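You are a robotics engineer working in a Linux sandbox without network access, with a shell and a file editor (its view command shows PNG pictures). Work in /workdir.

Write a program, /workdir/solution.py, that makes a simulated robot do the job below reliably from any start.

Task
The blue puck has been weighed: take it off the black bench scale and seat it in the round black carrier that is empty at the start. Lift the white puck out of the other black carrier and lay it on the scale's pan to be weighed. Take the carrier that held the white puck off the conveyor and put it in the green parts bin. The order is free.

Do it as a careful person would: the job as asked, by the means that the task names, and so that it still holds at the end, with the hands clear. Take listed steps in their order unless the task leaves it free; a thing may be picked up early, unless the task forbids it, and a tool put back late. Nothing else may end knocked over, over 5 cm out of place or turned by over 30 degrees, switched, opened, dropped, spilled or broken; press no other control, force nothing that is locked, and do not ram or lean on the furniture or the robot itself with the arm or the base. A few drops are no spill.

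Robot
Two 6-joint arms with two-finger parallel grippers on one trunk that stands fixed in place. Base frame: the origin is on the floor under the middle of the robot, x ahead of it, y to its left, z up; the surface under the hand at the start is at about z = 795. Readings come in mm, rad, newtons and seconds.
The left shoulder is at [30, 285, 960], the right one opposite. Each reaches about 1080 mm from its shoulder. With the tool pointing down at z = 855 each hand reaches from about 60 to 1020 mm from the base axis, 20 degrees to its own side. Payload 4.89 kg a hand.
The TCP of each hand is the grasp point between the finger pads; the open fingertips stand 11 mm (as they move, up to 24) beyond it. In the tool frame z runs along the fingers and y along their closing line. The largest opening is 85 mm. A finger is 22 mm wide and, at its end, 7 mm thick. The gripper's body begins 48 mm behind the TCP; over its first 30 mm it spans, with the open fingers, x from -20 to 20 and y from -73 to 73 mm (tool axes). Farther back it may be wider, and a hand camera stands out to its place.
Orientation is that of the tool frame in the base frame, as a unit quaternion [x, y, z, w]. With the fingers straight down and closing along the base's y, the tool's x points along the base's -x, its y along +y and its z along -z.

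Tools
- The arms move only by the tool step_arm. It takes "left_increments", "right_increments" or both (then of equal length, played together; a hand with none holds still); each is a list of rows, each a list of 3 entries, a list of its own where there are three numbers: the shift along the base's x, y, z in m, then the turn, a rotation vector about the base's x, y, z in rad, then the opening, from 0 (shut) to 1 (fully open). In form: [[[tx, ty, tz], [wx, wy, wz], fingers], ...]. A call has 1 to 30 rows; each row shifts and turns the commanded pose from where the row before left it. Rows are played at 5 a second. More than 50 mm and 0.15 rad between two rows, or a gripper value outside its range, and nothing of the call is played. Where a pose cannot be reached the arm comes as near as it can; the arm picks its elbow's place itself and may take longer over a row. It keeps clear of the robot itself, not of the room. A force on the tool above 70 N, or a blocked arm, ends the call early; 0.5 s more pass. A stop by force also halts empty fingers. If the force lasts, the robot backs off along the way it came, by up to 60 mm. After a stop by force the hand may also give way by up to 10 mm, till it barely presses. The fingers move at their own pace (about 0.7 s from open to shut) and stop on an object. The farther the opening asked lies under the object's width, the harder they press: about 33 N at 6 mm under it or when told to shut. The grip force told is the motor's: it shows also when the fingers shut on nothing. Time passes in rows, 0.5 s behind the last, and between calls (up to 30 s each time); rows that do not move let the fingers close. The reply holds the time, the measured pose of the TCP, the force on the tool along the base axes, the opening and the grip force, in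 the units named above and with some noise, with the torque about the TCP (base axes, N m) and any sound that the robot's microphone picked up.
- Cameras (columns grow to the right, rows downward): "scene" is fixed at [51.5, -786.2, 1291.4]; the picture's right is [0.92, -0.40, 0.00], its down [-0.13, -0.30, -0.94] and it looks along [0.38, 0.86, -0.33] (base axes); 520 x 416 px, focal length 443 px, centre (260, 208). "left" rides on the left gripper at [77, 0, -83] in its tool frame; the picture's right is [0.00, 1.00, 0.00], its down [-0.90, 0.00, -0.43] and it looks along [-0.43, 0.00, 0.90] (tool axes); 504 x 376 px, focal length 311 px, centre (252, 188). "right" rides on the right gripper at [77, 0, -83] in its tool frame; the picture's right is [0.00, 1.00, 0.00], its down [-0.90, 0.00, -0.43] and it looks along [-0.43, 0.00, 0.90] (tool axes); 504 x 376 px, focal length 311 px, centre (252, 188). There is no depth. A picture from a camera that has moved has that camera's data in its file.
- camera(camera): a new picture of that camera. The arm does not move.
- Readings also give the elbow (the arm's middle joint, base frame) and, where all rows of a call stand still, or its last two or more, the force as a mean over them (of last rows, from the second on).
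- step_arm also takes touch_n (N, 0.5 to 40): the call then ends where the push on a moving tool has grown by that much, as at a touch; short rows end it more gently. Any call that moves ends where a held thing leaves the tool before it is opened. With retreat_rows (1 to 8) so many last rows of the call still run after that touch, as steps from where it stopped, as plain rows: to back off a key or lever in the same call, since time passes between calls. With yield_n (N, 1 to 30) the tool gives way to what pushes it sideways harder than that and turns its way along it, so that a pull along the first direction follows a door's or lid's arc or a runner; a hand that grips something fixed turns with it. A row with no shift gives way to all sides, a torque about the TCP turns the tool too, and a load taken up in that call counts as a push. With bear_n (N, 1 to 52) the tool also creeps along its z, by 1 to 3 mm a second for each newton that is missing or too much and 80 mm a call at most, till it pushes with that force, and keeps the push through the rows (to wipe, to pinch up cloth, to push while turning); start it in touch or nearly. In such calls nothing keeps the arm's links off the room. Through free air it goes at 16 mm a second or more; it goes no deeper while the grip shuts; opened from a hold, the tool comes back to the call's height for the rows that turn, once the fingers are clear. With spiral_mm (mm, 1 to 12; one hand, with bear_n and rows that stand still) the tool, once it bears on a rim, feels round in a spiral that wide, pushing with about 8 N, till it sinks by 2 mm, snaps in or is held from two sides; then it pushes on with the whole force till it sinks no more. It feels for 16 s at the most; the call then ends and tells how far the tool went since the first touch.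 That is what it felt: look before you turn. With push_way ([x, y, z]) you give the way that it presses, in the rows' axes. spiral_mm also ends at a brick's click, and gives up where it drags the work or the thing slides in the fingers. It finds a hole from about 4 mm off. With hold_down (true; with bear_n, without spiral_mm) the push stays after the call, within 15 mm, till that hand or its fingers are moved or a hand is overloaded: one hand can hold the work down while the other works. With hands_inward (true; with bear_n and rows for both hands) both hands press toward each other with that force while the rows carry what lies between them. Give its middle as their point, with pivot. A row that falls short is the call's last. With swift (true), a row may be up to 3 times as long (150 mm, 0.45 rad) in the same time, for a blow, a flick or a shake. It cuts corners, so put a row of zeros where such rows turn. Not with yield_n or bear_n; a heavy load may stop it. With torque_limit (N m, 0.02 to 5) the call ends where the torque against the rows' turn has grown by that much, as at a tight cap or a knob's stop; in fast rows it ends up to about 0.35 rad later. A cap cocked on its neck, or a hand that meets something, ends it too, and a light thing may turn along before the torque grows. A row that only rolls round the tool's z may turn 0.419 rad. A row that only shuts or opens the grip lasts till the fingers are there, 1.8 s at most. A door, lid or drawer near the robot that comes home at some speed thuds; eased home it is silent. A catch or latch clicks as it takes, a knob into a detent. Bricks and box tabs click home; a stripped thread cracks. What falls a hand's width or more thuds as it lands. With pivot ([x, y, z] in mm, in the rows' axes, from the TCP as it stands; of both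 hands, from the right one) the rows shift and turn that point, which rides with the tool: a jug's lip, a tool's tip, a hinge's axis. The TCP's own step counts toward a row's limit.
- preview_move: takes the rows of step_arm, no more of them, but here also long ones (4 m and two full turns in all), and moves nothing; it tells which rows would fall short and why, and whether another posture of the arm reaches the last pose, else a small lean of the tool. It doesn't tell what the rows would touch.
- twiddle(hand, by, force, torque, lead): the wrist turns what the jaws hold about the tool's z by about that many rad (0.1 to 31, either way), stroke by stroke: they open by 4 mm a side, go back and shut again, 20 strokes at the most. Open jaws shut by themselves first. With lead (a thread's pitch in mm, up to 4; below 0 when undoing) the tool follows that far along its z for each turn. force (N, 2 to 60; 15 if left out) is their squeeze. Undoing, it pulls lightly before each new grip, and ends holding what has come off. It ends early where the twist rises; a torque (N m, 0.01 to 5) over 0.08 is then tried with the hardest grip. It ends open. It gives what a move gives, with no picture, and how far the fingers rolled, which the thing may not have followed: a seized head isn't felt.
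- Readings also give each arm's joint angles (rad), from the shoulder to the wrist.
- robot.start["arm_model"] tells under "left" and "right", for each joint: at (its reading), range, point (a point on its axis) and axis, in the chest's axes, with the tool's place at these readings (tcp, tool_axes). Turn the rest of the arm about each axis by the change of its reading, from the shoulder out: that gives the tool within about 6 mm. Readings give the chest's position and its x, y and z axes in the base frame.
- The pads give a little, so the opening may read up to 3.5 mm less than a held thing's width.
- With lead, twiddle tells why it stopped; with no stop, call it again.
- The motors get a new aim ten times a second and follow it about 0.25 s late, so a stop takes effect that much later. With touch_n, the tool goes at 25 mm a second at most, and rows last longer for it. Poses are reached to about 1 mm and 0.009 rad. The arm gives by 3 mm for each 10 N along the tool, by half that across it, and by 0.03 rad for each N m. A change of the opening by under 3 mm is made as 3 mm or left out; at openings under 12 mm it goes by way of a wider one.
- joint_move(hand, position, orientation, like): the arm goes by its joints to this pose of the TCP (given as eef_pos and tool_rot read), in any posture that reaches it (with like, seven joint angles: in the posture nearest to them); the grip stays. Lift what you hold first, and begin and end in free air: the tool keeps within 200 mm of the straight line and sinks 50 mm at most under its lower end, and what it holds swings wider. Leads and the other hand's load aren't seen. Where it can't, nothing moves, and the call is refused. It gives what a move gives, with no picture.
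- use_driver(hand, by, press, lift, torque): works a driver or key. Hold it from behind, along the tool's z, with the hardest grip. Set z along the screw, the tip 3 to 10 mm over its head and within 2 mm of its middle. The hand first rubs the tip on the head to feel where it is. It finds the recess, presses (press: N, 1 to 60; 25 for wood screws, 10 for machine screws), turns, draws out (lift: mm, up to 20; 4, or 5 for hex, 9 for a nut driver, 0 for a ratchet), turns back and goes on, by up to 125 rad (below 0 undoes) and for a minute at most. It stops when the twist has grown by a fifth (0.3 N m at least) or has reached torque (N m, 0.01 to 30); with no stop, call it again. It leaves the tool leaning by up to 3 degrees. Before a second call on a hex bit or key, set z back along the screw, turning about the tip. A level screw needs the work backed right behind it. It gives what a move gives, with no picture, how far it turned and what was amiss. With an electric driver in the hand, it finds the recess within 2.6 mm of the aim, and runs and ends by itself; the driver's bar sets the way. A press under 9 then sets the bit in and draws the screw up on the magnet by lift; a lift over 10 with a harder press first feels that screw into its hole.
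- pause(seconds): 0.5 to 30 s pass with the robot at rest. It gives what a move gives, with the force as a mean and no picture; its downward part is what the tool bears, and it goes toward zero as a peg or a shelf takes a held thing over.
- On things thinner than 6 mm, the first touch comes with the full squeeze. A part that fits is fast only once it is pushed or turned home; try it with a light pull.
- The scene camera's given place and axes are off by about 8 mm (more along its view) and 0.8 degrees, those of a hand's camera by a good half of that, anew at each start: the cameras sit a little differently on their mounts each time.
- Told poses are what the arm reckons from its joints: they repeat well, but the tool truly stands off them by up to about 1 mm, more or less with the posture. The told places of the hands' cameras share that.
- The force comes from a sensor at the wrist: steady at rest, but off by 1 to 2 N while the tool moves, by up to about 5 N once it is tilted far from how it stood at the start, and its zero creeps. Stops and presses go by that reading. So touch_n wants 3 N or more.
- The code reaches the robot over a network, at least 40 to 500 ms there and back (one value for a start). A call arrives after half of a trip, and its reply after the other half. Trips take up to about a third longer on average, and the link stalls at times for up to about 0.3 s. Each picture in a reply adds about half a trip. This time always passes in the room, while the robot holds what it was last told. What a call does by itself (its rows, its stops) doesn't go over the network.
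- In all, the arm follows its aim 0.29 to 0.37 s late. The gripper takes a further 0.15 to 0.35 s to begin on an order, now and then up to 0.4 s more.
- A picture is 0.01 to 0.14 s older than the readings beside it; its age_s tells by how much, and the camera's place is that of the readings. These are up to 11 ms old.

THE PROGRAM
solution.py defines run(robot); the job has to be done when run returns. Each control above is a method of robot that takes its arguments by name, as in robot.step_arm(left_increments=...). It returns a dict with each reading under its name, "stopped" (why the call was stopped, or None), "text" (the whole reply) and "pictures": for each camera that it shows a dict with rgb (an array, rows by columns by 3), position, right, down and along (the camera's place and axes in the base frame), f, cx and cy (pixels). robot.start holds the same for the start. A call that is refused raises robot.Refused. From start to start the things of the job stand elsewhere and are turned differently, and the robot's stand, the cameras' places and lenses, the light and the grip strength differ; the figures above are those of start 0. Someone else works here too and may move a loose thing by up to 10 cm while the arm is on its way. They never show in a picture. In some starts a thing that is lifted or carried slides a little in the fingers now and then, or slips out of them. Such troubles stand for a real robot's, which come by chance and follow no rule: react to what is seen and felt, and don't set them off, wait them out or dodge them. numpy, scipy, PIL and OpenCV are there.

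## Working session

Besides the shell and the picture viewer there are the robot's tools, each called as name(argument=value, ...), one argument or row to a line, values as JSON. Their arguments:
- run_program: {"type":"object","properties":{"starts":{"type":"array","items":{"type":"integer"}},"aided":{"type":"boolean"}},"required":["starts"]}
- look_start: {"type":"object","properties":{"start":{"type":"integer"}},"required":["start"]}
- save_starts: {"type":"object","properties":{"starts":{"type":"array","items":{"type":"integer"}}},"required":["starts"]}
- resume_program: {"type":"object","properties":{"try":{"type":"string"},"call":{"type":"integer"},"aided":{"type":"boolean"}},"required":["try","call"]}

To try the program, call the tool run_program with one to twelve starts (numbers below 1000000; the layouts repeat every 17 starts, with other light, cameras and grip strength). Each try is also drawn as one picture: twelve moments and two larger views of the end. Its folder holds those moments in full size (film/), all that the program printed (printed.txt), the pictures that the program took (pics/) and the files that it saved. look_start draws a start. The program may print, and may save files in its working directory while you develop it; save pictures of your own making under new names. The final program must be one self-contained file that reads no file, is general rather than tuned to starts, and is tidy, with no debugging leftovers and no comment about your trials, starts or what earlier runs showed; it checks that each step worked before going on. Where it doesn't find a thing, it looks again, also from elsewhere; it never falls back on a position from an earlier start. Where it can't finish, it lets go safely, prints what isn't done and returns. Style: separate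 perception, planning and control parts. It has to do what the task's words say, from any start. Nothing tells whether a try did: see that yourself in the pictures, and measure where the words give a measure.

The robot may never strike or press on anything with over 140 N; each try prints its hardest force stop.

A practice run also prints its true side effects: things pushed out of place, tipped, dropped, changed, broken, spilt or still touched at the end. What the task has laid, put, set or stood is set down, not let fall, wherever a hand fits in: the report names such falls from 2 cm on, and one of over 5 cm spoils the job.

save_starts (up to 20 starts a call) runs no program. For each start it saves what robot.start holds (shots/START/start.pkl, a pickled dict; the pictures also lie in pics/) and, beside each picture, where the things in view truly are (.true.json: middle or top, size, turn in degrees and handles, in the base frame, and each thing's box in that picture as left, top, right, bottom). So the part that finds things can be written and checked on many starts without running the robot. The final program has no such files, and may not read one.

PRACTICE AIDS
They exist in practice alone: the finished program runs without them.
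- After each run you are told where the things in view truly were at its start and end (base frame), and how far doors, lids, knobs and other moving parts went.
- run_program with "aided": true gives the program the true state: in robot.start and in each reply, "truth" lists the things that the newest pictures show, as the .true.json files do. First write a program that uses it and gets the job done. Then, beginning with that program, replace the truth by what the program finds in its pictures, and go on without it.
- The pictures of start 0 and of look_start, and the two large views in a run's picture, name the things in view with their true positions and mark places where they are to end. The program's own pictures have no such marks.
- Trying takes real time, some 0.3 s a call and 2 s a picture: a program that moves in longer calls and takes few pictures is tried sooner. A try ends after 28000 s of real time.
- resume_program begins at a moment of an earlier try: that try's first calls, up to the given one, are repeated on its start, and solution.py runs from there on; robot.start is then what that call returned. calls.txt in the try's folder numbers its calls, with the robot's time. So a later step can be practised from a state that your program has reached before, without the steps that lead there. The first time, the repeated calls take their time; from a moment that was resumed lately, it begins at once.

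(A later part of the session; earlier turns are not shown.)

View /workdir/dev/m_a1.png

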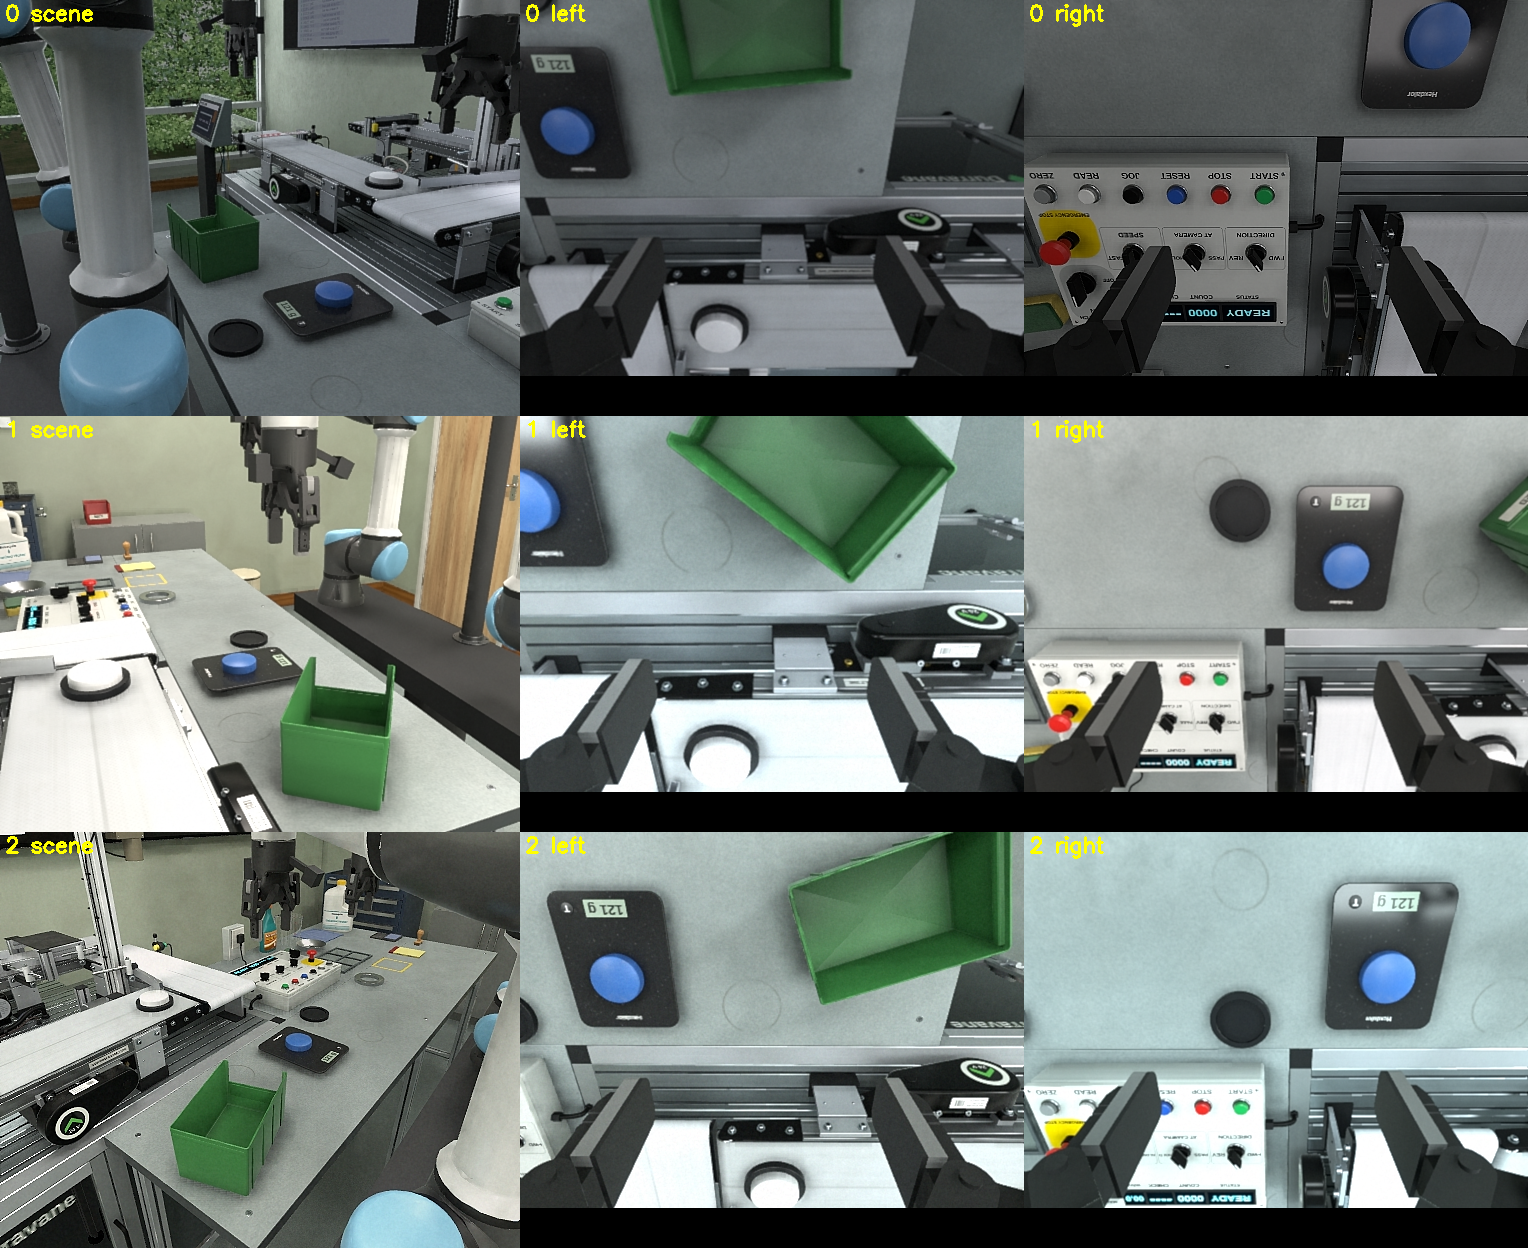

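View /workdir/dev/m_a2.png

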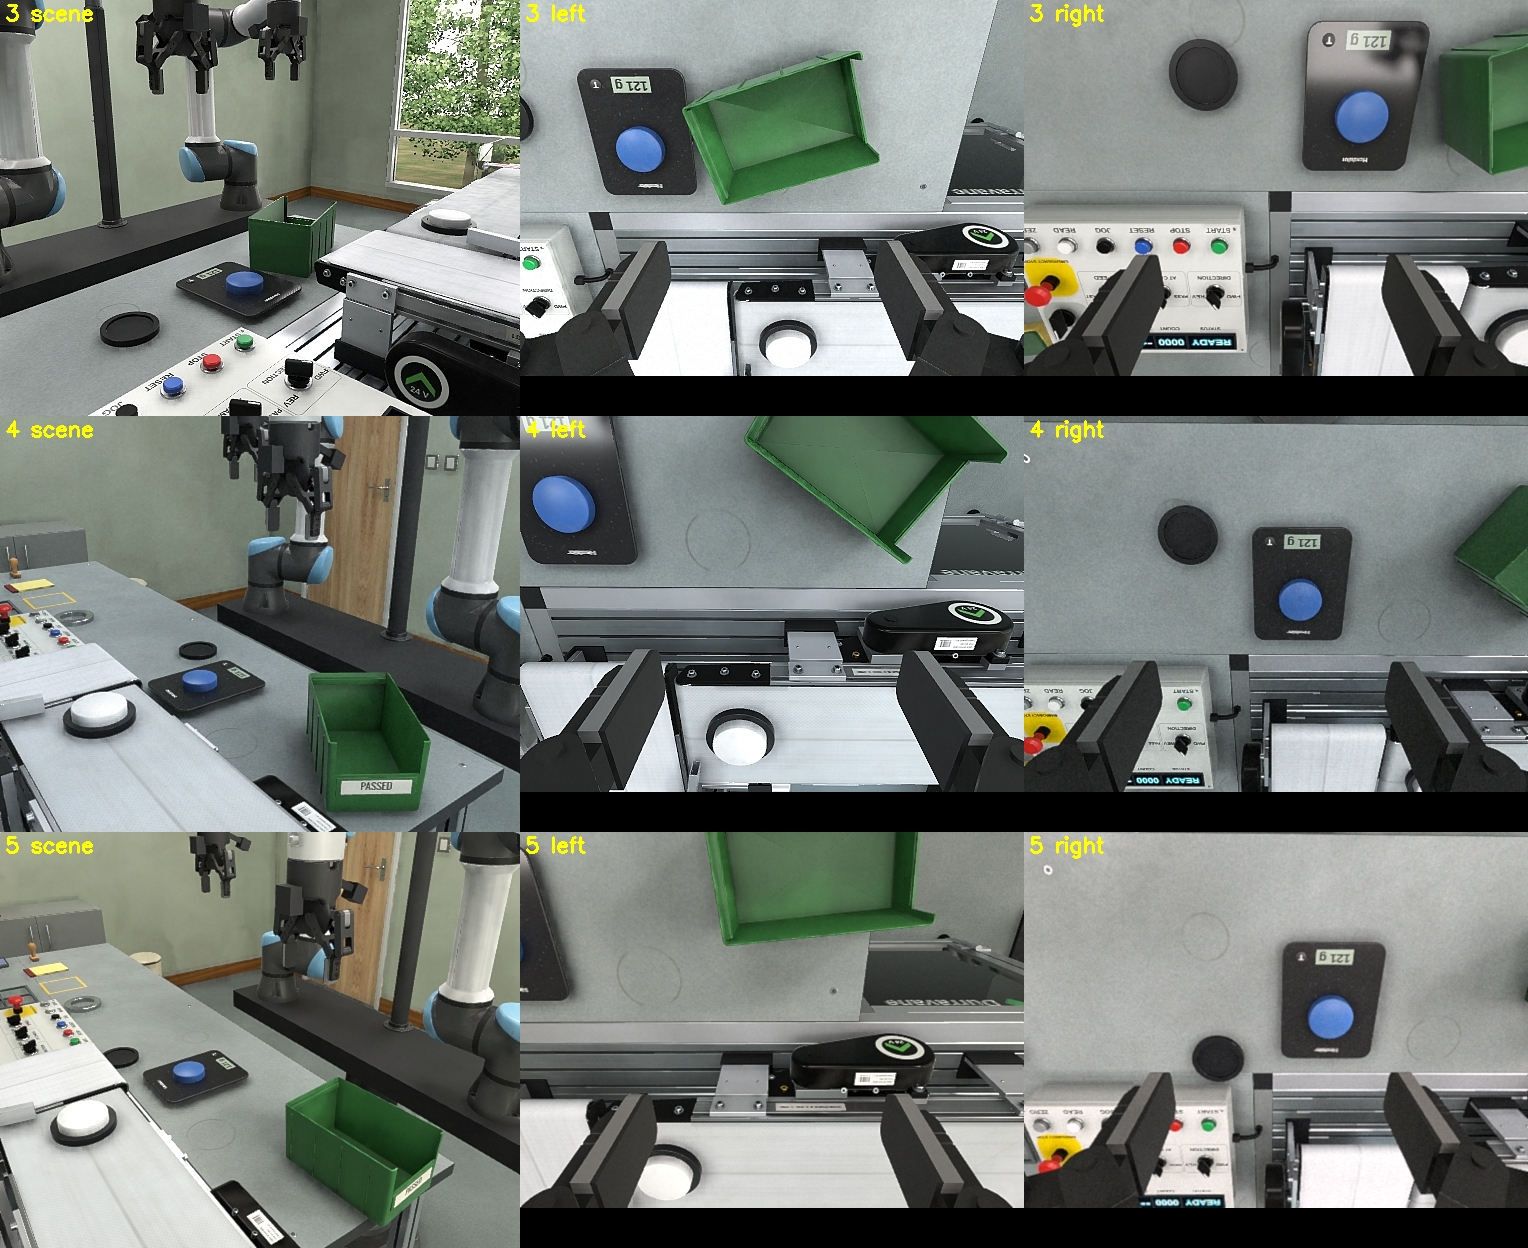

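View /workdir/dev/m_c1.png

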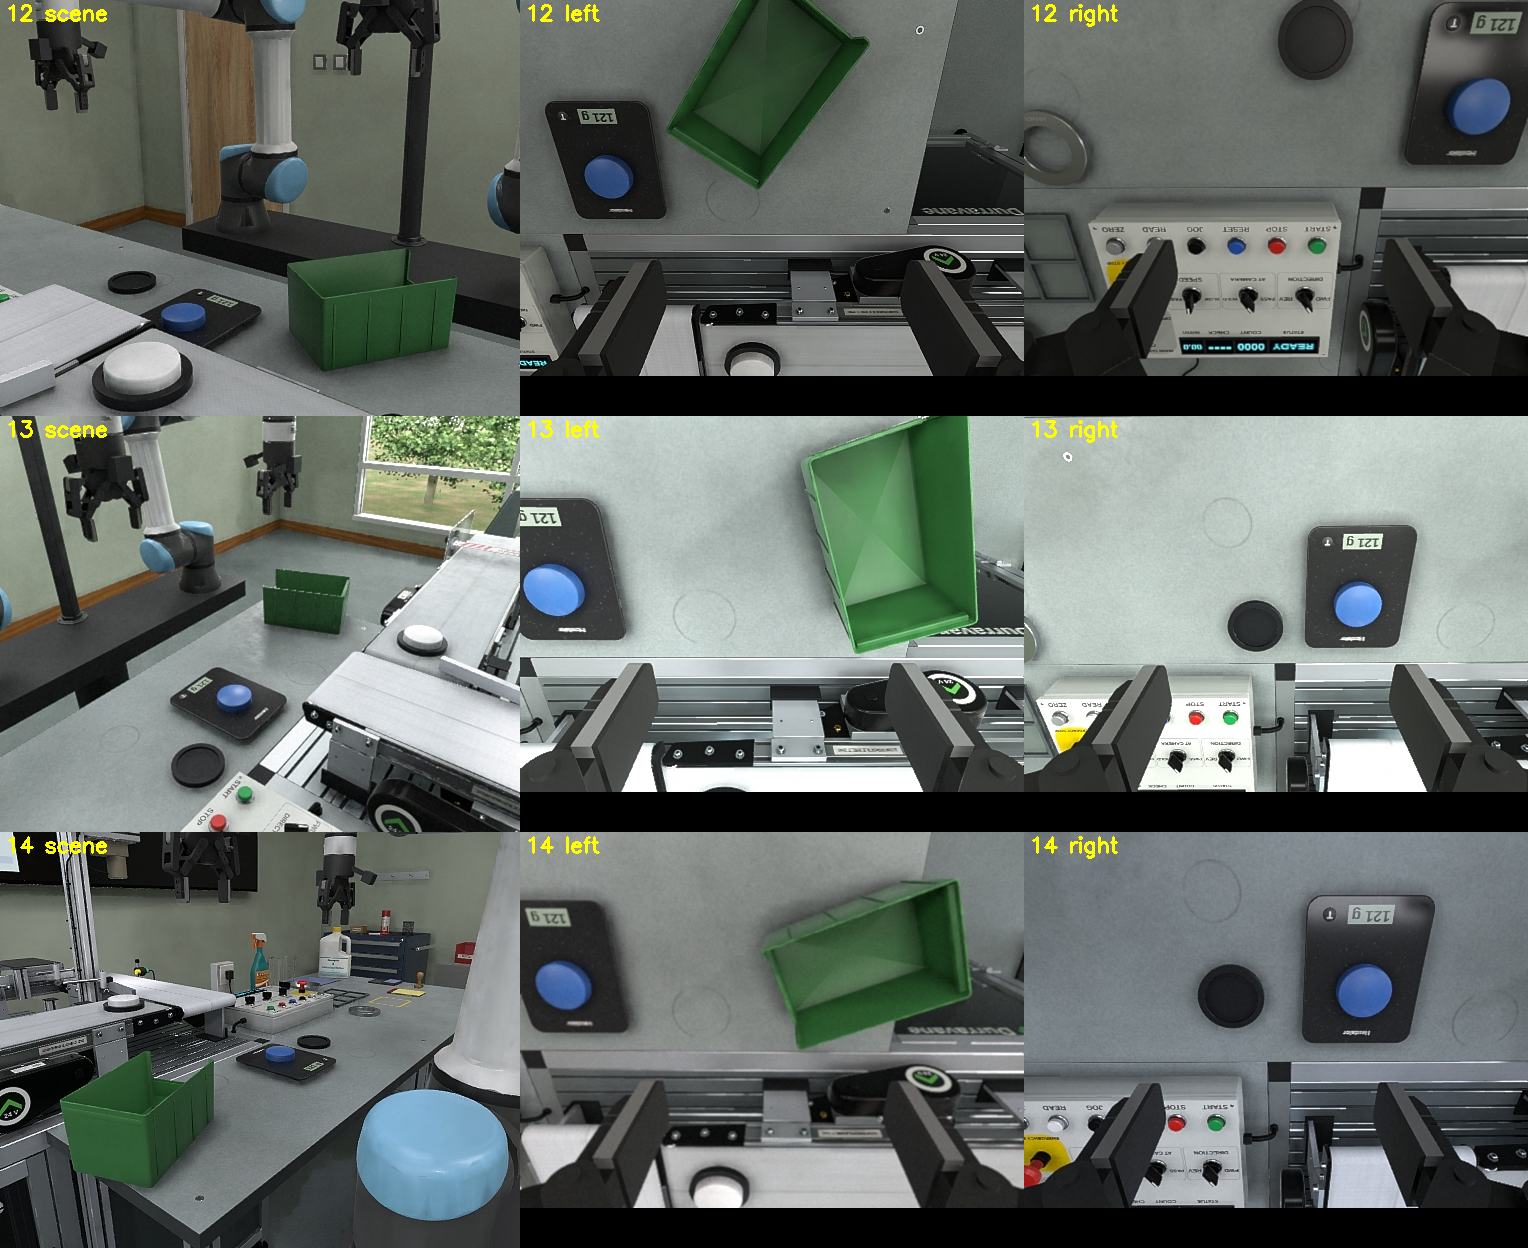

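```bash
cd /workdir; cat > dev/z.py <<'E'
import pickle, numpy as np, cv2
ims=[]
for s in [0,2,7,14,8,15]:
    st=pickle.load(open(f'shots/{s}/start.pkl','rb'))
    im=st['pictures']['scene']['rgb'][:,:,::-1].copy()
    im=(255*(im/255.)**0.75).astype(np.uint8)
    im=cv2.resize(im,None,fx=1.3,fy=1.3,interpolation=cv2.INTER_CUBIC)
    cv2.putText(im,f'{s}',(5,20),0,0.7,(0,255,255),2)
    ims.append(im)
cv2.imwrite('dev/z.png',np.vstack([np.hstack(ims[:3]),np.hstack(ims[3:])]))
E
python3 dev/z.py
```

```text
(no output)
```

View /workdir/dev/z.png

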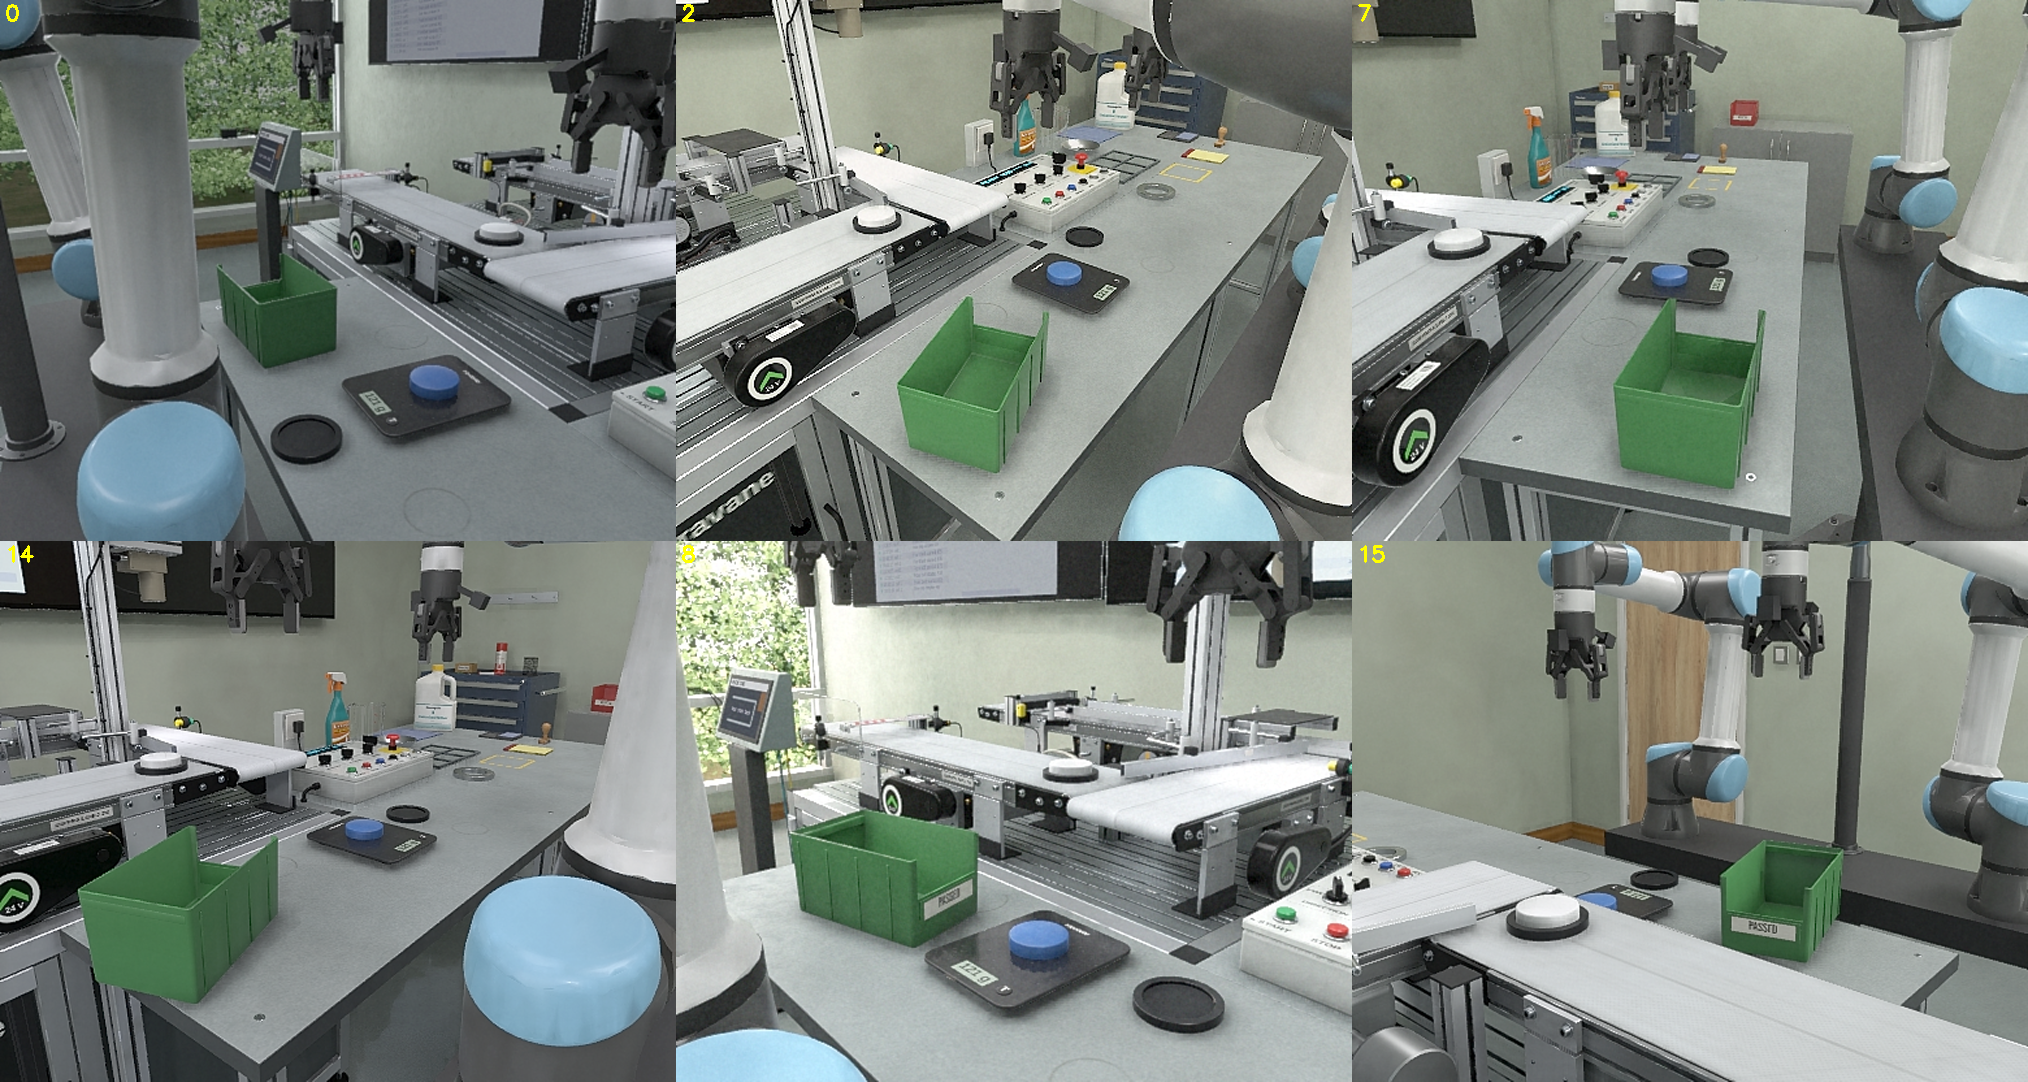

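```bash
cd /workdir; cat > dev/tri.py <<'E'
import pickle, numpy as np, json
off={14:(896,164),2:(846,114),7:(846,214),8:(846,164),15:(896,114),0:(796,114)}
def tri(obs):
    A=np.zeros((3,3));b=np.zeros(3);L=[]
    for s,u,v in obs:
        p=pickle.load(open(f'shots/{s}/start.pkl','rb'))['pictures']['scene']
        d=p['along']+p['right']*(u-p['cx'])/p['f']+p['down']*(v-p['cy'])/p['f']; d/=np.linalg.norm(d)
        o=p['position']-np.array([*off[s],0])
        M=np.eye(3)-np.outer(d,d);A+=M;b+=M@o;L.append((M,o))
    x=np.linalg.solve(A,b); return x.round(),[round(np.linalg.norm(M@(x-o))) for M,o in L]
print('lens',tri([(14,117,45.4),(2,134.6,28.5),(7,10,33)]))
print('rail end',tri([(15,(1475-1352)/1.3,(905-541)/1.3),(8,(1122-676)/1.3,(765-541)/1.3),(0,542/1.3,230/1.3)]))
print('mast',tri([(14,112/1.3,(740-541)/1.3),(8,(1205-676)/1.3,(745-541)/1.3),(2,(825-676)/1.3,185/1.3)]))
E
python3 dev/tri.py
```

```text
lens (array([ 284., -211., 1273.]), [14, 27, 14])
rail end (array([ 59., -75., 989.]), [6, 7, 10])
mast (array([289., -80., 966.]), [16, 29, 38])
```

```bash
cd /workdir; cat > dev/base.py <<'E'
import numpy as np, pickle, time
from scipy.spatial.transform import Rotation as Rot
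DOWN=Rot.from_quat([0,1,0,0])
def ori(yaw=0,lean=0,lean_dir=None,roll=0):
    R=Rot.from_euler('z',yaw,degrees=True)*DOWN
    d=np.radians(yaw if lean_dir is None else lean_dir)
    return Rot.from_rotvec(np.radians(lean)*np.array([np.sin(d),-np.cos(d),0]))*R
class X:
    def __init__(s,robot):
        s.r=robot; s.last=robot.start; s.g={'left':1.,'right':1.}; s.n=0; s.truth=robot.start.get('truth'); s.log=[]
    def pose(s,h): return np.array(s.last[h+'_eef_pos']),Rot.from_quat(s.last[h+'_tool_rot'])
    def rows(s,h,p,R,step=45,g=None,hold=0):
        p0,R0=s.pose(h); d=np.array(p,float)-p0; w=((R if R is not None else R0)*R0.inv()).as_rotvec()
        n=int(max(1,np.ceil(np.linalg.norm(d)/step),np.ceil(np.linalg.norm(w)/0.14)))
        if g is not None: s.g[h]=g
        return [[list(d/n/1000),list(w/n),s.g[h]]]*n+[[[0,0,0],[0,0,0],s.g[h]]]*hold
    def show(s,h,tag=''):
        r=s.last; print(tag,h,'t',r['time'],r[h+'_eef_pos'],r[h+'_tool_rot'],'F',r[h+'_wrist_force'],'T',r[h+'_ft_torque'],'open',r[h+'_opening'],r[h+'_gripper_force'],'stop',r['stopped'],list(r.get('pictures',{})))
    def go(s,h,p,R=None,step=45,g=None,hold=0,**k):
        rows=s.rows(h,p,R,step,g,hold)
        for i in range(0,len(rows),30):
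            s.last=s.r.step_arm(**{h+'_increments':rows[i:i+30]},**k)
            if s.last['stopped']: break
        s.show(h,'go %s'%np.round(p,1)); return s.last
    def grip(s,h,g,n=1):
        s.g[h]=g; s.last=s.r.step_arm(**{h+'_increments':[[[0,0,0],[0,0,0],g]]*n}); s.show(h,'grip %.2f'%g)
    def pause(s,h,t=0.5):
        s.last=s.r.pause(seconds=t); s.show(h,'pause')
    def pic(s,c,tag=''):
        r=s.r.camera(camera=c); s.truth=r.get('truth',s.truth)
        pickle.dump({k:v for k,v in r.items()},open(f'p{s.n:02d}_{c}.pkl','wb')); print('pic',s.n,c,tag); s.n+=1
        return r
E
cat dev/base.py > solution.py; cat >> solution.py <<'E'
def run(robot):
    x=X(robot)
    print([(t['name'],t.get('centre',t.get('top'))) for t in x.truth] if isinstance(x.truth,list) else x.truth)
    W=np.array([896,114,963.]); B=np.array([588,-135,822.]); C=np.array([370,-190,803.])
    for z,lean in [(968,0),(1000,0),(1060,0),(1060,10),(1060,15),(1120,15),(1120,20)]:
        p0,R0=x.pose('left'); d=np.array([W[0],W[1],z])-p0
        r=robot.preview_move(left_increments=[[list(d/1000),list((ori(0,lean)*R0.inv()).as_rotvec()),1]])
        print(z,lean,{k:v for k,v in r.items() if k in('text','stopped')}, list(r.keys()))
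    r=x.go('right',[420,-220,1150],ori()); print(r['text']); print(r.keys())
    r=x.pic('right'); print(r['text']); print(r.keys())
    x.go('right',[B[0],B[1],940],ori()); x.pic('right')
    x.go('right',[B[0],B[1],870],ori()); x.pic('right')
    x.go('right',[B[0],B[1],829],ori(),step=10); x.pic('right')
    x.grip('right',0); x.pause('right'); x.pic('right')
    x.go('right',[B[0],B[1],880],ori(),step=15); x.pause('right'); x.pic('right')
    x.go('right',[C[0],C[1],880],ori()); x.pic('right')
    x.go('right',[C[0],C[1],832],ori(),step=15); x.pic('right')
    r=x.go('right',[C[0],C[1],810],ori(),step=3,touch_n=4); print(r['text']); x.pause('right')
    x.grip('right',1); x.pic('right')
    x.go('right',[C[0],C[1],940],ori()); x.pic('right')
    x.go('right',[420,-400,1100],ori())
    x.go('left',[700,114,1200],ori(0,0)); x.pic('left')
    x.go('left',[W[0],W[1],1070],ori(0,15)); x.pic('left')
    x.go('left',[W[0],W[1],1020],ori(0,15)); x.pic('left'); x.pic('scene')
E
```

```text
(no output)
```

run_program(
  starts=[15],
  aided=true,
)

```text
start 15: the program ran to its end; ended at 48 s after 39 calls; force stops 0; side effects: none; picture: runs/002_start15/film.png
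truly, at the start (base frame, mm): puck middle [588.0, -135.0, 822.0], turned -90.0 degrees; carrier top [370.0, -190.0, 803.0], turned -78.0 degrees; puck middle [896.0, 114.0, 963.0], turned -90.0 degrees; bench scale pan top [588.0, -135.0, 813.0], turned -90.0 degrees; puck carrier middle [896.0, 114.0, 952.0], turned -90.0 degrees; good bin top [414.0, 150.0, 799.0], turned 107.0 degrees; bench scale tare button middle [484.0, -190.0, 814.0], slid to -0.0 (shut 0.0, open 2.0); parts bin middle [414.0, 150.0, 857.0], turned 107.0 degrees; puck carrier middle [370.0, -190.0, 801.0], turned -78.0 degrees; bench scale middle [570.0, -135.0, 804.0], turned -90.0 degrees; start button middle [789.0, -355.0, 874.0], slid to -0.0 (shut 0.0, open 4.0)
truly, at the end (base frame, mm): puck middle [370.0, -190.0, 812.0], turned -90.0 degrees; carrier top [370.0, -190.0, 803.0], turned -78.0 degrees; puck middle [896.0, 114.0, 963.0], turned -90.0 degrees; bench scale pan top [588.0, -135.0, 813.0], turned -90.0 degrees; puck carrier middle [896.0, 114.0, 952.0], turned -90.0 degrees; bench scale tare button middle [484.0, -190.0, 814.0], slid to -0.0 (shut 0.0, open 2.0); puck carrier middle [370.0, -190.0, 801.0], turned -78.0 degrees; bench scale middle [570.0, -135.0, 804.0], turned -90.0 degrees; stop button middle [789.0, -417.0, 874.0], slid to -0.0 (shut 0.0, open 4.0); start button middle [789.0, -355.0, 874.0], slid to -0.0 (shut 0.0, open 4.0); reset button middle [789.0, -479.0, 874.0], slid to -0.0 (shut 0.0, open 4.0)
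truly, parts that move: bench scale tare button slides from 0 (shut) to 2 (open) mm: -0 at the start, -0 to -0 on the way, -0 at the end; start button slides from 0 (shut) to 4 (open) mm: -0 at the start, -0 to -0 on the way, -0 at the end; stop button slides from 0 (shut) to 4 (open) mm: -0 at the start, -0 to -0 on the way, -0 at the end; direction switch turns from -30 (shut) to 30 (open) degrees: -30 at the start, -30 to -30 on the way, -30 at the end; reset button slides from 0 (shut) to 4 (open) mm: -0 at the start, -0 to -0 on the way, -0 at the end
832.] right t 26.8 [370.1, -190.8, 831.7] [-0.001, 1.0, 0.0, 0.001] F [-0.9, -0.5, -1.2] T [0.05, -0.14, 0.0] open 76.0 42.5 stop None []
pic 7 right 
go [ 370. -190.  810.] right t 29.7 [371.2, -189.7, 822.3] [-0.001, 1.0, 0.0, 0.001] F [-0.6, -0.3, 0.2] T [0.05, -0.13, 0.0] open 76.0 41.9 stop stopped in row 6 (right hand): the force on the tool changed by as much as was asked; the commanded pose now lies on the row's line, as far along as the tool got []
time: 29.7
left_eef_pos: [374.1, 102.7, 1233.3]
left_tool_rot: [0.0, 1.0, 0.0, 0.0]
left_wrist_force: [0.1, 0.2, 0.6]
left_ft_torque: [-0.03, 0.01, 0.01]
left_opening: 85.2
left_gripper_force: 0.1
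left_joint angles: [0.485, -0.129, 0.0, 1.459, 1.33, 1.571, 0.485]
left_elbow: [8.1, 439.0, 1381.1]
right_eef_pos: [371.2, -189.7, 822.3]
right_tool_rot: [-0.001, 1.0, 0.0, 0.001]
right_wrist_force: [-0.6, -0.3, 0.2]
right_ft_torque: [0.05, -0.13, 0.0]
right_opening: 76.0
right_gripper_force: 41.9
right_joint angles: [0.284, 0.084, 0.0, 2.44, 2.525, 1.571, 0.283]
right_elbow: [91.8, -403.0, 1384.1]
right joints allow a turn about the tool's z of: [2.618, -3.316]
chest position: [-0.0, 0.1, 960.0]
chest axes: [[1.0, 0.0, 0.0], [0.0, 1.0, 0.0], [0.0, 0.0, 1.0]]
stopped in row 6 (right hand): the force on the tool changed by as much as was asked; the commanded pose now lies on the row's line, as far along as the tool got
pause right t 31.1 [371.2, -189.7, 822.3] [-0.001, 1.0, 0.0, 0.001] F [-0.3, -0.2, 0.1] T [0.05, -0.13, 0.0] open 76.0 41.8 stop None []
grip 1.00 right t 32.8 [371.2, -189.7, 822.3] [0.004, 1.0, 0.0, 0.001] F [-1.0, -0.5, -0.1] T [0.08, -0.18, 0.0] open 85.2 0.1 stop None []
pic 8 right 
go [ 370. -190.  940.] right t 35.1 [369.6, -190.4, 939.9] [0.0, 1.0, 0.0, 0.001] F [-1.0, -0.6, -0.9] T [0.09, -0.13, -0.03] open 85.2 0.0 stop None []
pic 9 right 
go [ 420 -400 1100] right t 38.2 [419.4, -400.1, 1100.0] [-0.001, 1.0, 0.003, -0.001] F [-1.0, -0.3, 0.3] T [0.04, -0.14, -0.01] open 85.2 0.0 stop None []
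go [ 700  114 1200] left t 40.8 [699.3, 114.0, 1200.1] [0.0, 1.0, 0.0, 0.0] F [-1.5, 0.3, 0.4] T [-0.03, -0.2, 0.01] open 85.2 0.0 stop None []
pic 10 left 
go [ 896.  114. 1070.] left t 43.8 [896.6, 113.8, 1069.1] [0.0, 0.992, 0.0, 0.129] F [0.3, -0.1, -0.2] T [0.02, 0.03, 0.01] open 85.2 0.0 stop None []
pic 11 left 
go [ 896.  114. 1020.] left t 46.0 [895.3, 113.9, 1021.1] [0.0, 0.991, 0.0, 0.131] F [-0.7, 0.6, 0.7] T [-0.07, -0.07, -0.01] open 85.2 0.2 stop None []
pic 12 left 
pic 13 scene
```

```bash
cd /workdir; ls runs/002_start15 runs/002_start15/pics; grep -v -E "^(left_|right_|chest|time)" runs/002_start15/printed.txt | cut -c1-700 | head -32; cat runs/002_start15/calls.txt | head -12 | cut -c1-200
cat > dev/mp.py <<'E'
import sys,pickle,glob,cv2,numpy as np
d=sys.argv[1]; idx=[int(i) for i in sys.argv[2].split(',')] if len(sys.argv)>2 and sys.argv[2]!='all' else None
cols=int(sys.argv[3]) if len(sys.argv)>3 else 3
ims=[]
for f in sorted(glob.glob(d+'/p[0-9]*_*.pkl')):
    n=int(f.split('/')[-1][1:].split('_')[0])
    if idx and n not in idx: continue
    r=pickle.load(open(f,'rb')); c=f[:-4].split('_')[-1]
    im=r['pictures'][c]['rgb'][:,:,::-1].copy(); im=cv2.resize(im,(504,376)) if im.shape[0]!=376 else im
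    cv2.putText(im,f'{n} {c}',(5,20),0,0.6,(0,255,255),2); ims.append(im)
while len(ims)%cols: ims.append(ims[0]*0)
cv2.imwrite('dev/z.png',np.vstack([np.hstack(ims[i:i+cols]) for i in range(0,len(ims),cols)]))
E
python3 dev/mp.py runs/002_start15 0,1,2,3,5,6,7,8,9,10,11,12
```

```text
runs/002_start15:
calls.txt
film
film.png
p00_right.pkl
p01_right.pkl
p02_right.pkl
p03_right.pkl
p04_right.pkl
p05_right.pkl
p06_right.pkl
p07_right.pkl
p08_right.pkl
p09_right.pkl
p10_left.pkl
p11_left.pkl
p12_left.pkl
p13_scene.pkl
pics
printed.txt
solution.py

runs/002_start15/pics:
000_left.json
000_left.png
000_right.json
000_right.png
000_scene.json
000_scene.png
009_right.json
009_right.png
012_right.json
012_right.png
014_right.json
014_right.png
017_right.json
017_right.png
021_right.json
021_right.png
025_right.json
025_right.png
027_right.json
027_right.png
030_right.json
030_right.png
035_right.json
035_right.png
037_right.json
037_right.png
041_left.json
041_left.png
044_left.json
044_left.png
046_left.json
046_left.png
047_scene.json
047_scene.png
[('puck', [588.0, -135.0, 822.0]), ('carrier', [370.0, -190.0, 803.0]), ('puck', [896.0, 114.0, 963.0]), ('bench scale pan', [588.0, -135.0, 813.0]), ('puck carrier', [896.0, 114.0, 952.0]), ('good bin', [414.0, 150.0, 799.0]), ('bench scale tare button', [484.0, -190.0, 814.0]), ('parts bin', [414.0, 150.0, 857.0]), ('puck carrier', [370.0, -190.0, 801.0]), ('bench scale', [570.0, -135.0, 804.0]), ('start button', [789.0, -355.0, 874.0])]
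968 0 {'stopped': None, 'text': 'every row is in reach'} ['stopped', 'text', 'every row is in reach', 'truth', 'pictures']
1000 0 {'stopped': None, 'text': 'left hand would fall short: row 1 (row 1: joint 3 at its end (1 is at the shoulder); short by 17.0 mm and 0.0 rad; no clear posture reaches the last pose from here; it does with the tool turned by [0.0, -0.524, 0.0] rad about the base axes)'} ['stopped', 'text', 'left hand would fall short', 'truth', 'pictures']
1060 0 {'stopped': None, 'text': 'left hand would fall short: row 1 (row 1: joint 3 at its end (1 is at the shoulder); short by 47.0 mm and 0.0 rad; no clear posture reaches the last pose from here; it does with the tool turned by [0.0, -0.524, 0.0] rad about the base axes)'} ['stopped', 'text', 'left hand would fall short', 'truth', 'pictures']
1060 10 {'stopped': None, 'text': 'every row is in reach'} ['stopped', 'text', 'every row is in reach', 'truth', 'pictures']
1060 15 {'stopped': None, 'text': 'every row is in reach'} ['stopped', 'text', 'every row is in reach', 'truth', 'pictures']
1120 15 {'stopped': None, 'text': 'every row is in reach'} ['stopped', 'text', 'every row is in reach', 'truth', 'pictures']
1120 20 {'stopped': None, 'text': 'every row is in reach'} ['stopped', 'text', 'every row is in reach', 'truth', 'pictures']
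go [ 420 -220 1150] right t 4.8 [419.8, -220.1, 1150.0] [0.0, 1.0, -0.001, 0.0] F [-0.3, -0.1, -0.3] T [0.03, -0.05, 0.0] open 85.2 0.1 stop None []
right joints allow a turn about the tool's z of: [2.793, -3.142]
dict_keys(['stopped', 'text', 'time', 'left_eef_pos', 'left_tool_rot', 'left_wrist_force', 'left_ft_torque', 'left_opening', 'left_gripper_force', 'left_joint angles', 'left_elbow', 'right_eef_pos', 'right_tool_rot', 'right_wrist_force', 'right_ft_torque', 'right_opening', 'right_gripper_force', 'right_joint angles', 'right_elbow', "right joints allow a turn about the tool's z of", 'chest position', 'chest axes', 'truth', 'pictures'])
pic 0 right 
taken
dict_keys(['stopped', 'text', 'taken', 'truth', 'pictures'])
go [ 588. -135.  940.] right t 7.9 [587.1, -134.8, 939.4] [-0.001, 1.0, -0.001, -0.003] F [-0.7, -0.2, 0.2] T [0.06, -0.11, -0.02] open 85.2 0.1 stop None []
pic 1 right 
go [ 588. -135.  870.] right t 10.1 [587.7, -135.1, 870.4] [-0.001, 1.0, 0.003, 0.002] F [-1.3, 0.1, 0.0] T [-0.01, -0.2, 0.01] open 85.2 0.1 stop None []
pic 2 right 
go [ 588. -135.  829.] right t 12.8 [588.7, -135.3, 829.1] [0.003, 1.0, 0.0, -0.001] F [-0.4, 0.0, -0.3] T [0.02, -0.04, 0.01] open 85.2 0.1 stop None []
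pic 3 right 
grip 0.00 right t 15.7 [588.6, -135.4, 829.6] [0.003, 1.0, -0.001, -0.001] F [-0.5, -0.1, -0.1] T [0.01, -0.06, 0.01] open 76.0 41.4 stop None []
pause right t 17.2 [588.6, -135.4, 829.6] [0.003, 1.0, -0.001, -0.001] F [-0.6, -0.2, -0.1] T [0.04, -0.06, -0.01] open 76.0 42.0 stop None []
pic 4 right 
go [ 588. -135.  880.] right t 19.8 [588.5, -134.6, 879.8] [-0.001, 1.0, 0.0, 0.0] F [-0.2, -0.1, -2.2] T [0.01, -0.06, -0.01] open 76.0 42.5 stop None []
pause right t 21.3 [588.6, -134.6, 879.8] [-0.001, 1.0, 0.0, 0.001] F [-0.4, -0.1, -2.2] T [0.01, -0.06, 0.0] open 76.0 42.5 stop None []
pic 5 right 
go [ 370. -190.  880.] right t 24.2 [369.4, -189.7, 879.5] [-0.001, 1.0, 0.0, 0.001] F [-0.5, -0.3, -1.7] T [0.04, -0.06, -0.01] open 76.0 42.2 stop None []
pic 6 right 
go [ 370. -190.  832.] right t 26.8 [370.1, -190.8, 831.7] [-0.001, 1.0, 0.0, 0.001] F [-0.9, -0.5, -1.2] T [0.05, -0.14, 0.0] open 76.0 42.5 stop None []
pic 7 right 
go [ 370. -190.  810.] right t 29.7 [371.2, -189.7, 822.3] [-0.001, 1.0, 0.0, 0.001] F [-0.6, -0.3, 0.2] T [0.05, -0.13, 0.0] open 76.0 41.9 stop stopped in row 6 (right hand): the force on the tool changed by as much as was asked; the commanded pose now lies on the row's line, as far along as the tool got []
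right joints allow a turn about the tool's z of: [2.618, -3.316]
1 0.3 s preview_move
2 0.8 s preview_move
3 1.2 s preview_move
4 1.7 s preview_move
5 2.2 s preview_move
6 2.6 s preview_move
7 3.1 s preview_move
8 4.8 s step_arm
9 5.2 s camera
10 7.9 s step_arm
11 8.4 s camera
12 10.1 s step_arm
```

View /workdir/dev/z.png

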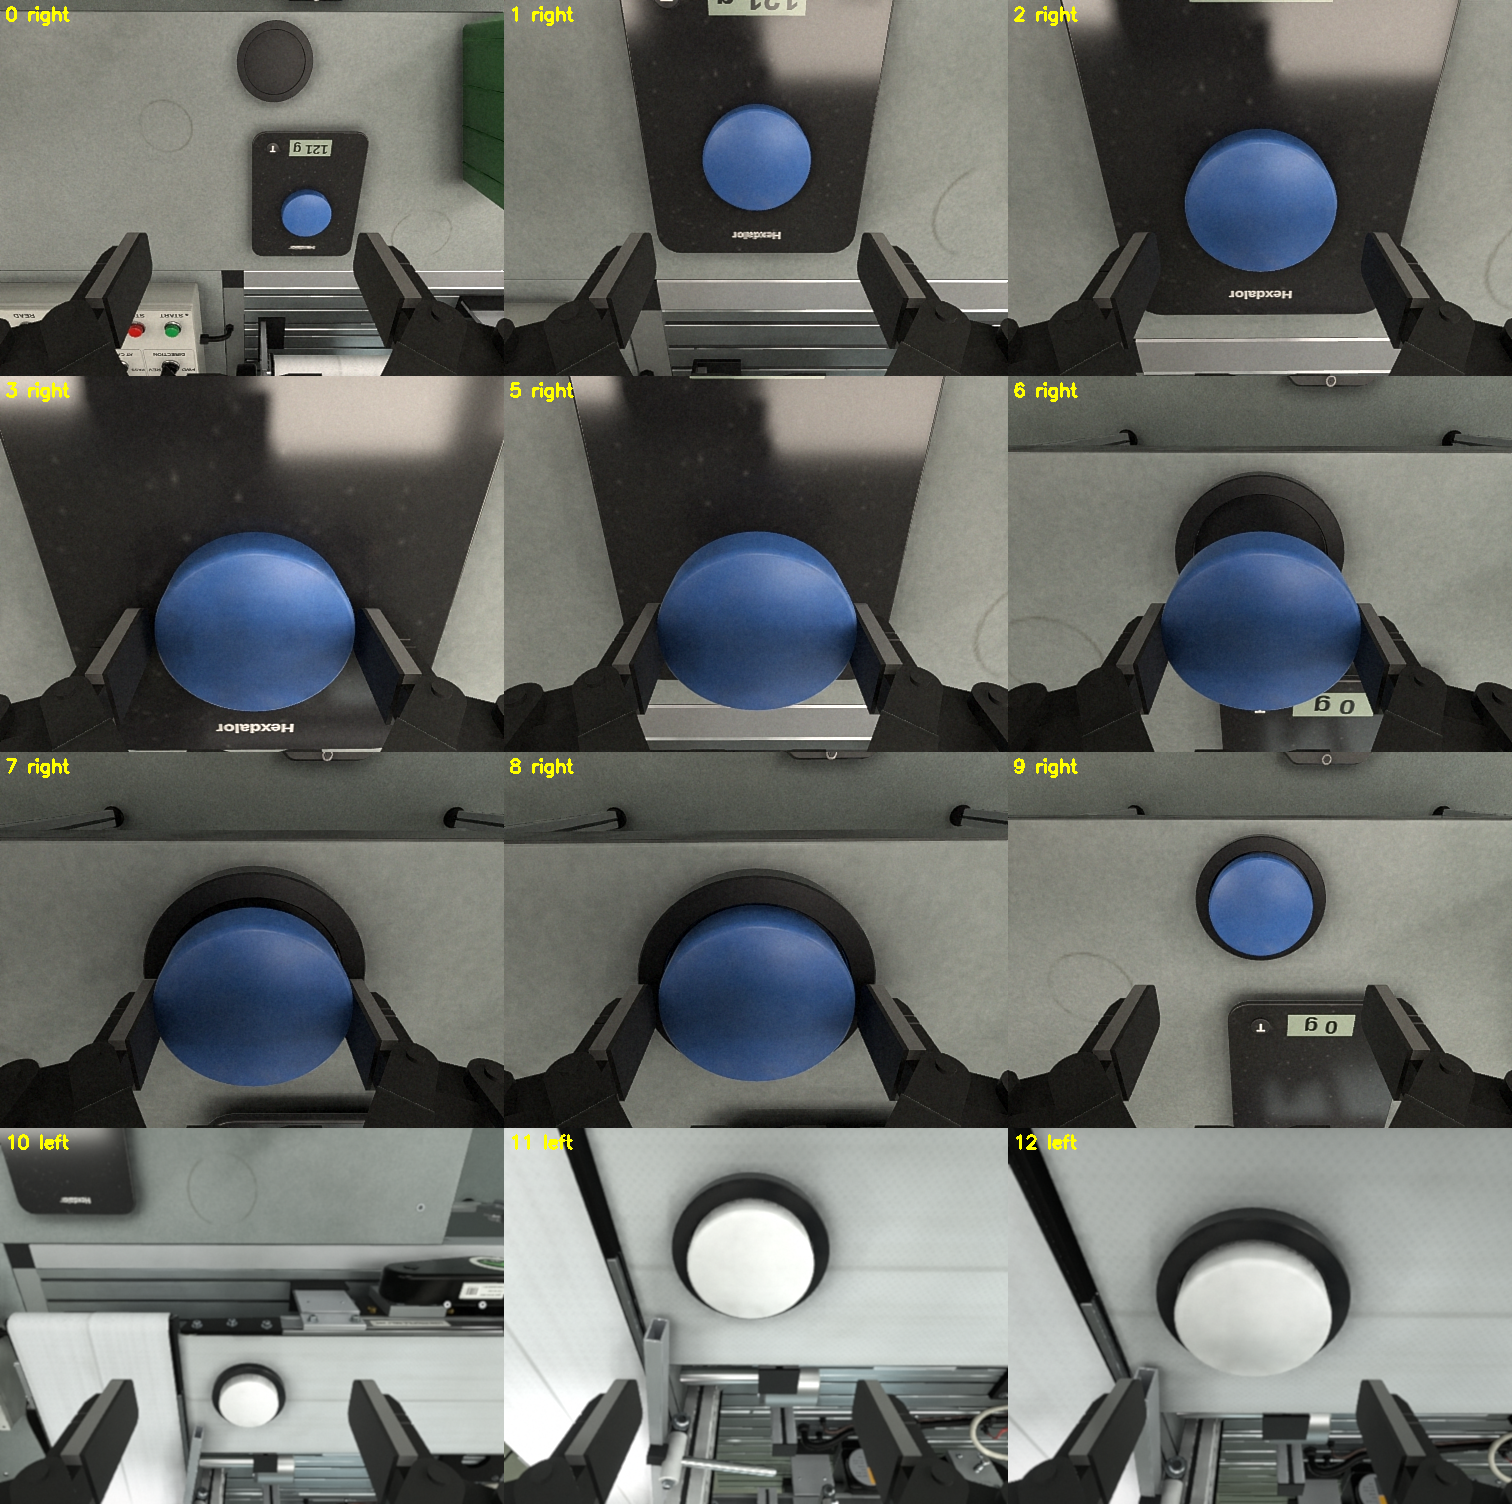

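```bash
cd /workdir; python3 - <<'E'
import re
s=open('dev/base.py').read()
s=s.replace("s.log=[]","s.log=[]; s.cmd={h:s.pose(h) for h in s.g}")
s=s.replace("p0,R0=s.pose(h); d=np.array(p,float)-p0;","p0,R0=s.cmd[h]; s.cmd[h]=(np.array(p,float),R if R is not None else R0); d=np.array(p,float)-p0;")
s=s.replace("if s.last['stopped']: break","if s.last['stopped']: s.cmd[h]=s.pose(h); break")
s=s.replace("'stop',r['stopped'],list(r.get('pictures',{})))","'stop',(r['stopped'] or '')[:90])")
open('dev/base.py','w').write(s)
E
cat dev/base.py > solution.py; cat >> solution.py <<'E'
def tr(x,*names):
    print('   TRUTH',[(t['name'],t.get('centre'),t.get('tilt')) for t in x.truth if t['name'] in ('puck','puck carrier','parts bin')])
def run(robot):
    x=X(robot)
    if 'left_eef_pos' not in x.last: pass
    W=np.array([896,114,963.]); B=np.array([588,-135,822.])
    R=ori(0,12)
    x.go('left',[W[0],W[1],1000],R); x.go('left',[W[0]-1,W[1],974],R,step=8); x.pic('left')
    x.grip('left',0); x.pic('left')
    x.go('left',[W[0],W[1],1010],R,step=10); x.pause('left'); x.pic('left'); tr(x)
    x.go('left',[B[0],B[1],1010],R); x.go('left',[B[0],B[1],845],R); x.pic('left')
    x.go('left',[B[0],B[1],820],R,step=3,touch_n=4); x.grip('left',1); x.go('left',[B[0],B[1],1010],R); x.pic('left'); tr(x)
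    R=ori(90)
    P=W+[-44.75,0,0]
    x.go('left',[P[0],P[1],1020],R,g=0.3); x.pic('left')
    x.go('left',[P[0],P[1],987],R,step=10); x.pic('left')
    x.go('left',[P[0],P[1],965],R,step=2,touch_n=3); x.pause('left')
    p,_=x.pose('left')
    x.go('left',p+[0,0,1.2],R); x.grip('left',0); x.pause('left'); x.pic('left'); tr(x)
    x.go('left',p+[0,0,30],R,step=6); x.pause('left'); x.pic('left'); tr(x)
    x.pause('left',10); x.pic('left'); tr(x); x.pic('scene')
    x.go('left',[500,150,1100],R); x.go('left',[500,150,1100],ori(0));x.pause('left'); x.pic('left'); tr(x)
    x.go('right',[420,-350,1180],ori()); x.go('right',[440,-130,1170],Rot.from_euler('x',90,degrees=True)*ori()); x.pic('right')
    x.go('left',[500,150,1100],ori(-90)); x.pic('right'); x.pic('left'); tr(x)
E
python3 - <<'E'
s=open('/workdir/solution.py').read()
s=s.replace("    x=X(robot)\n","    robot.start=robot.pause(seconds=0.5); x=X(robot)\n")
open('/workdir/solution.py','w').write(s)
E
```

```text
(no output)
```

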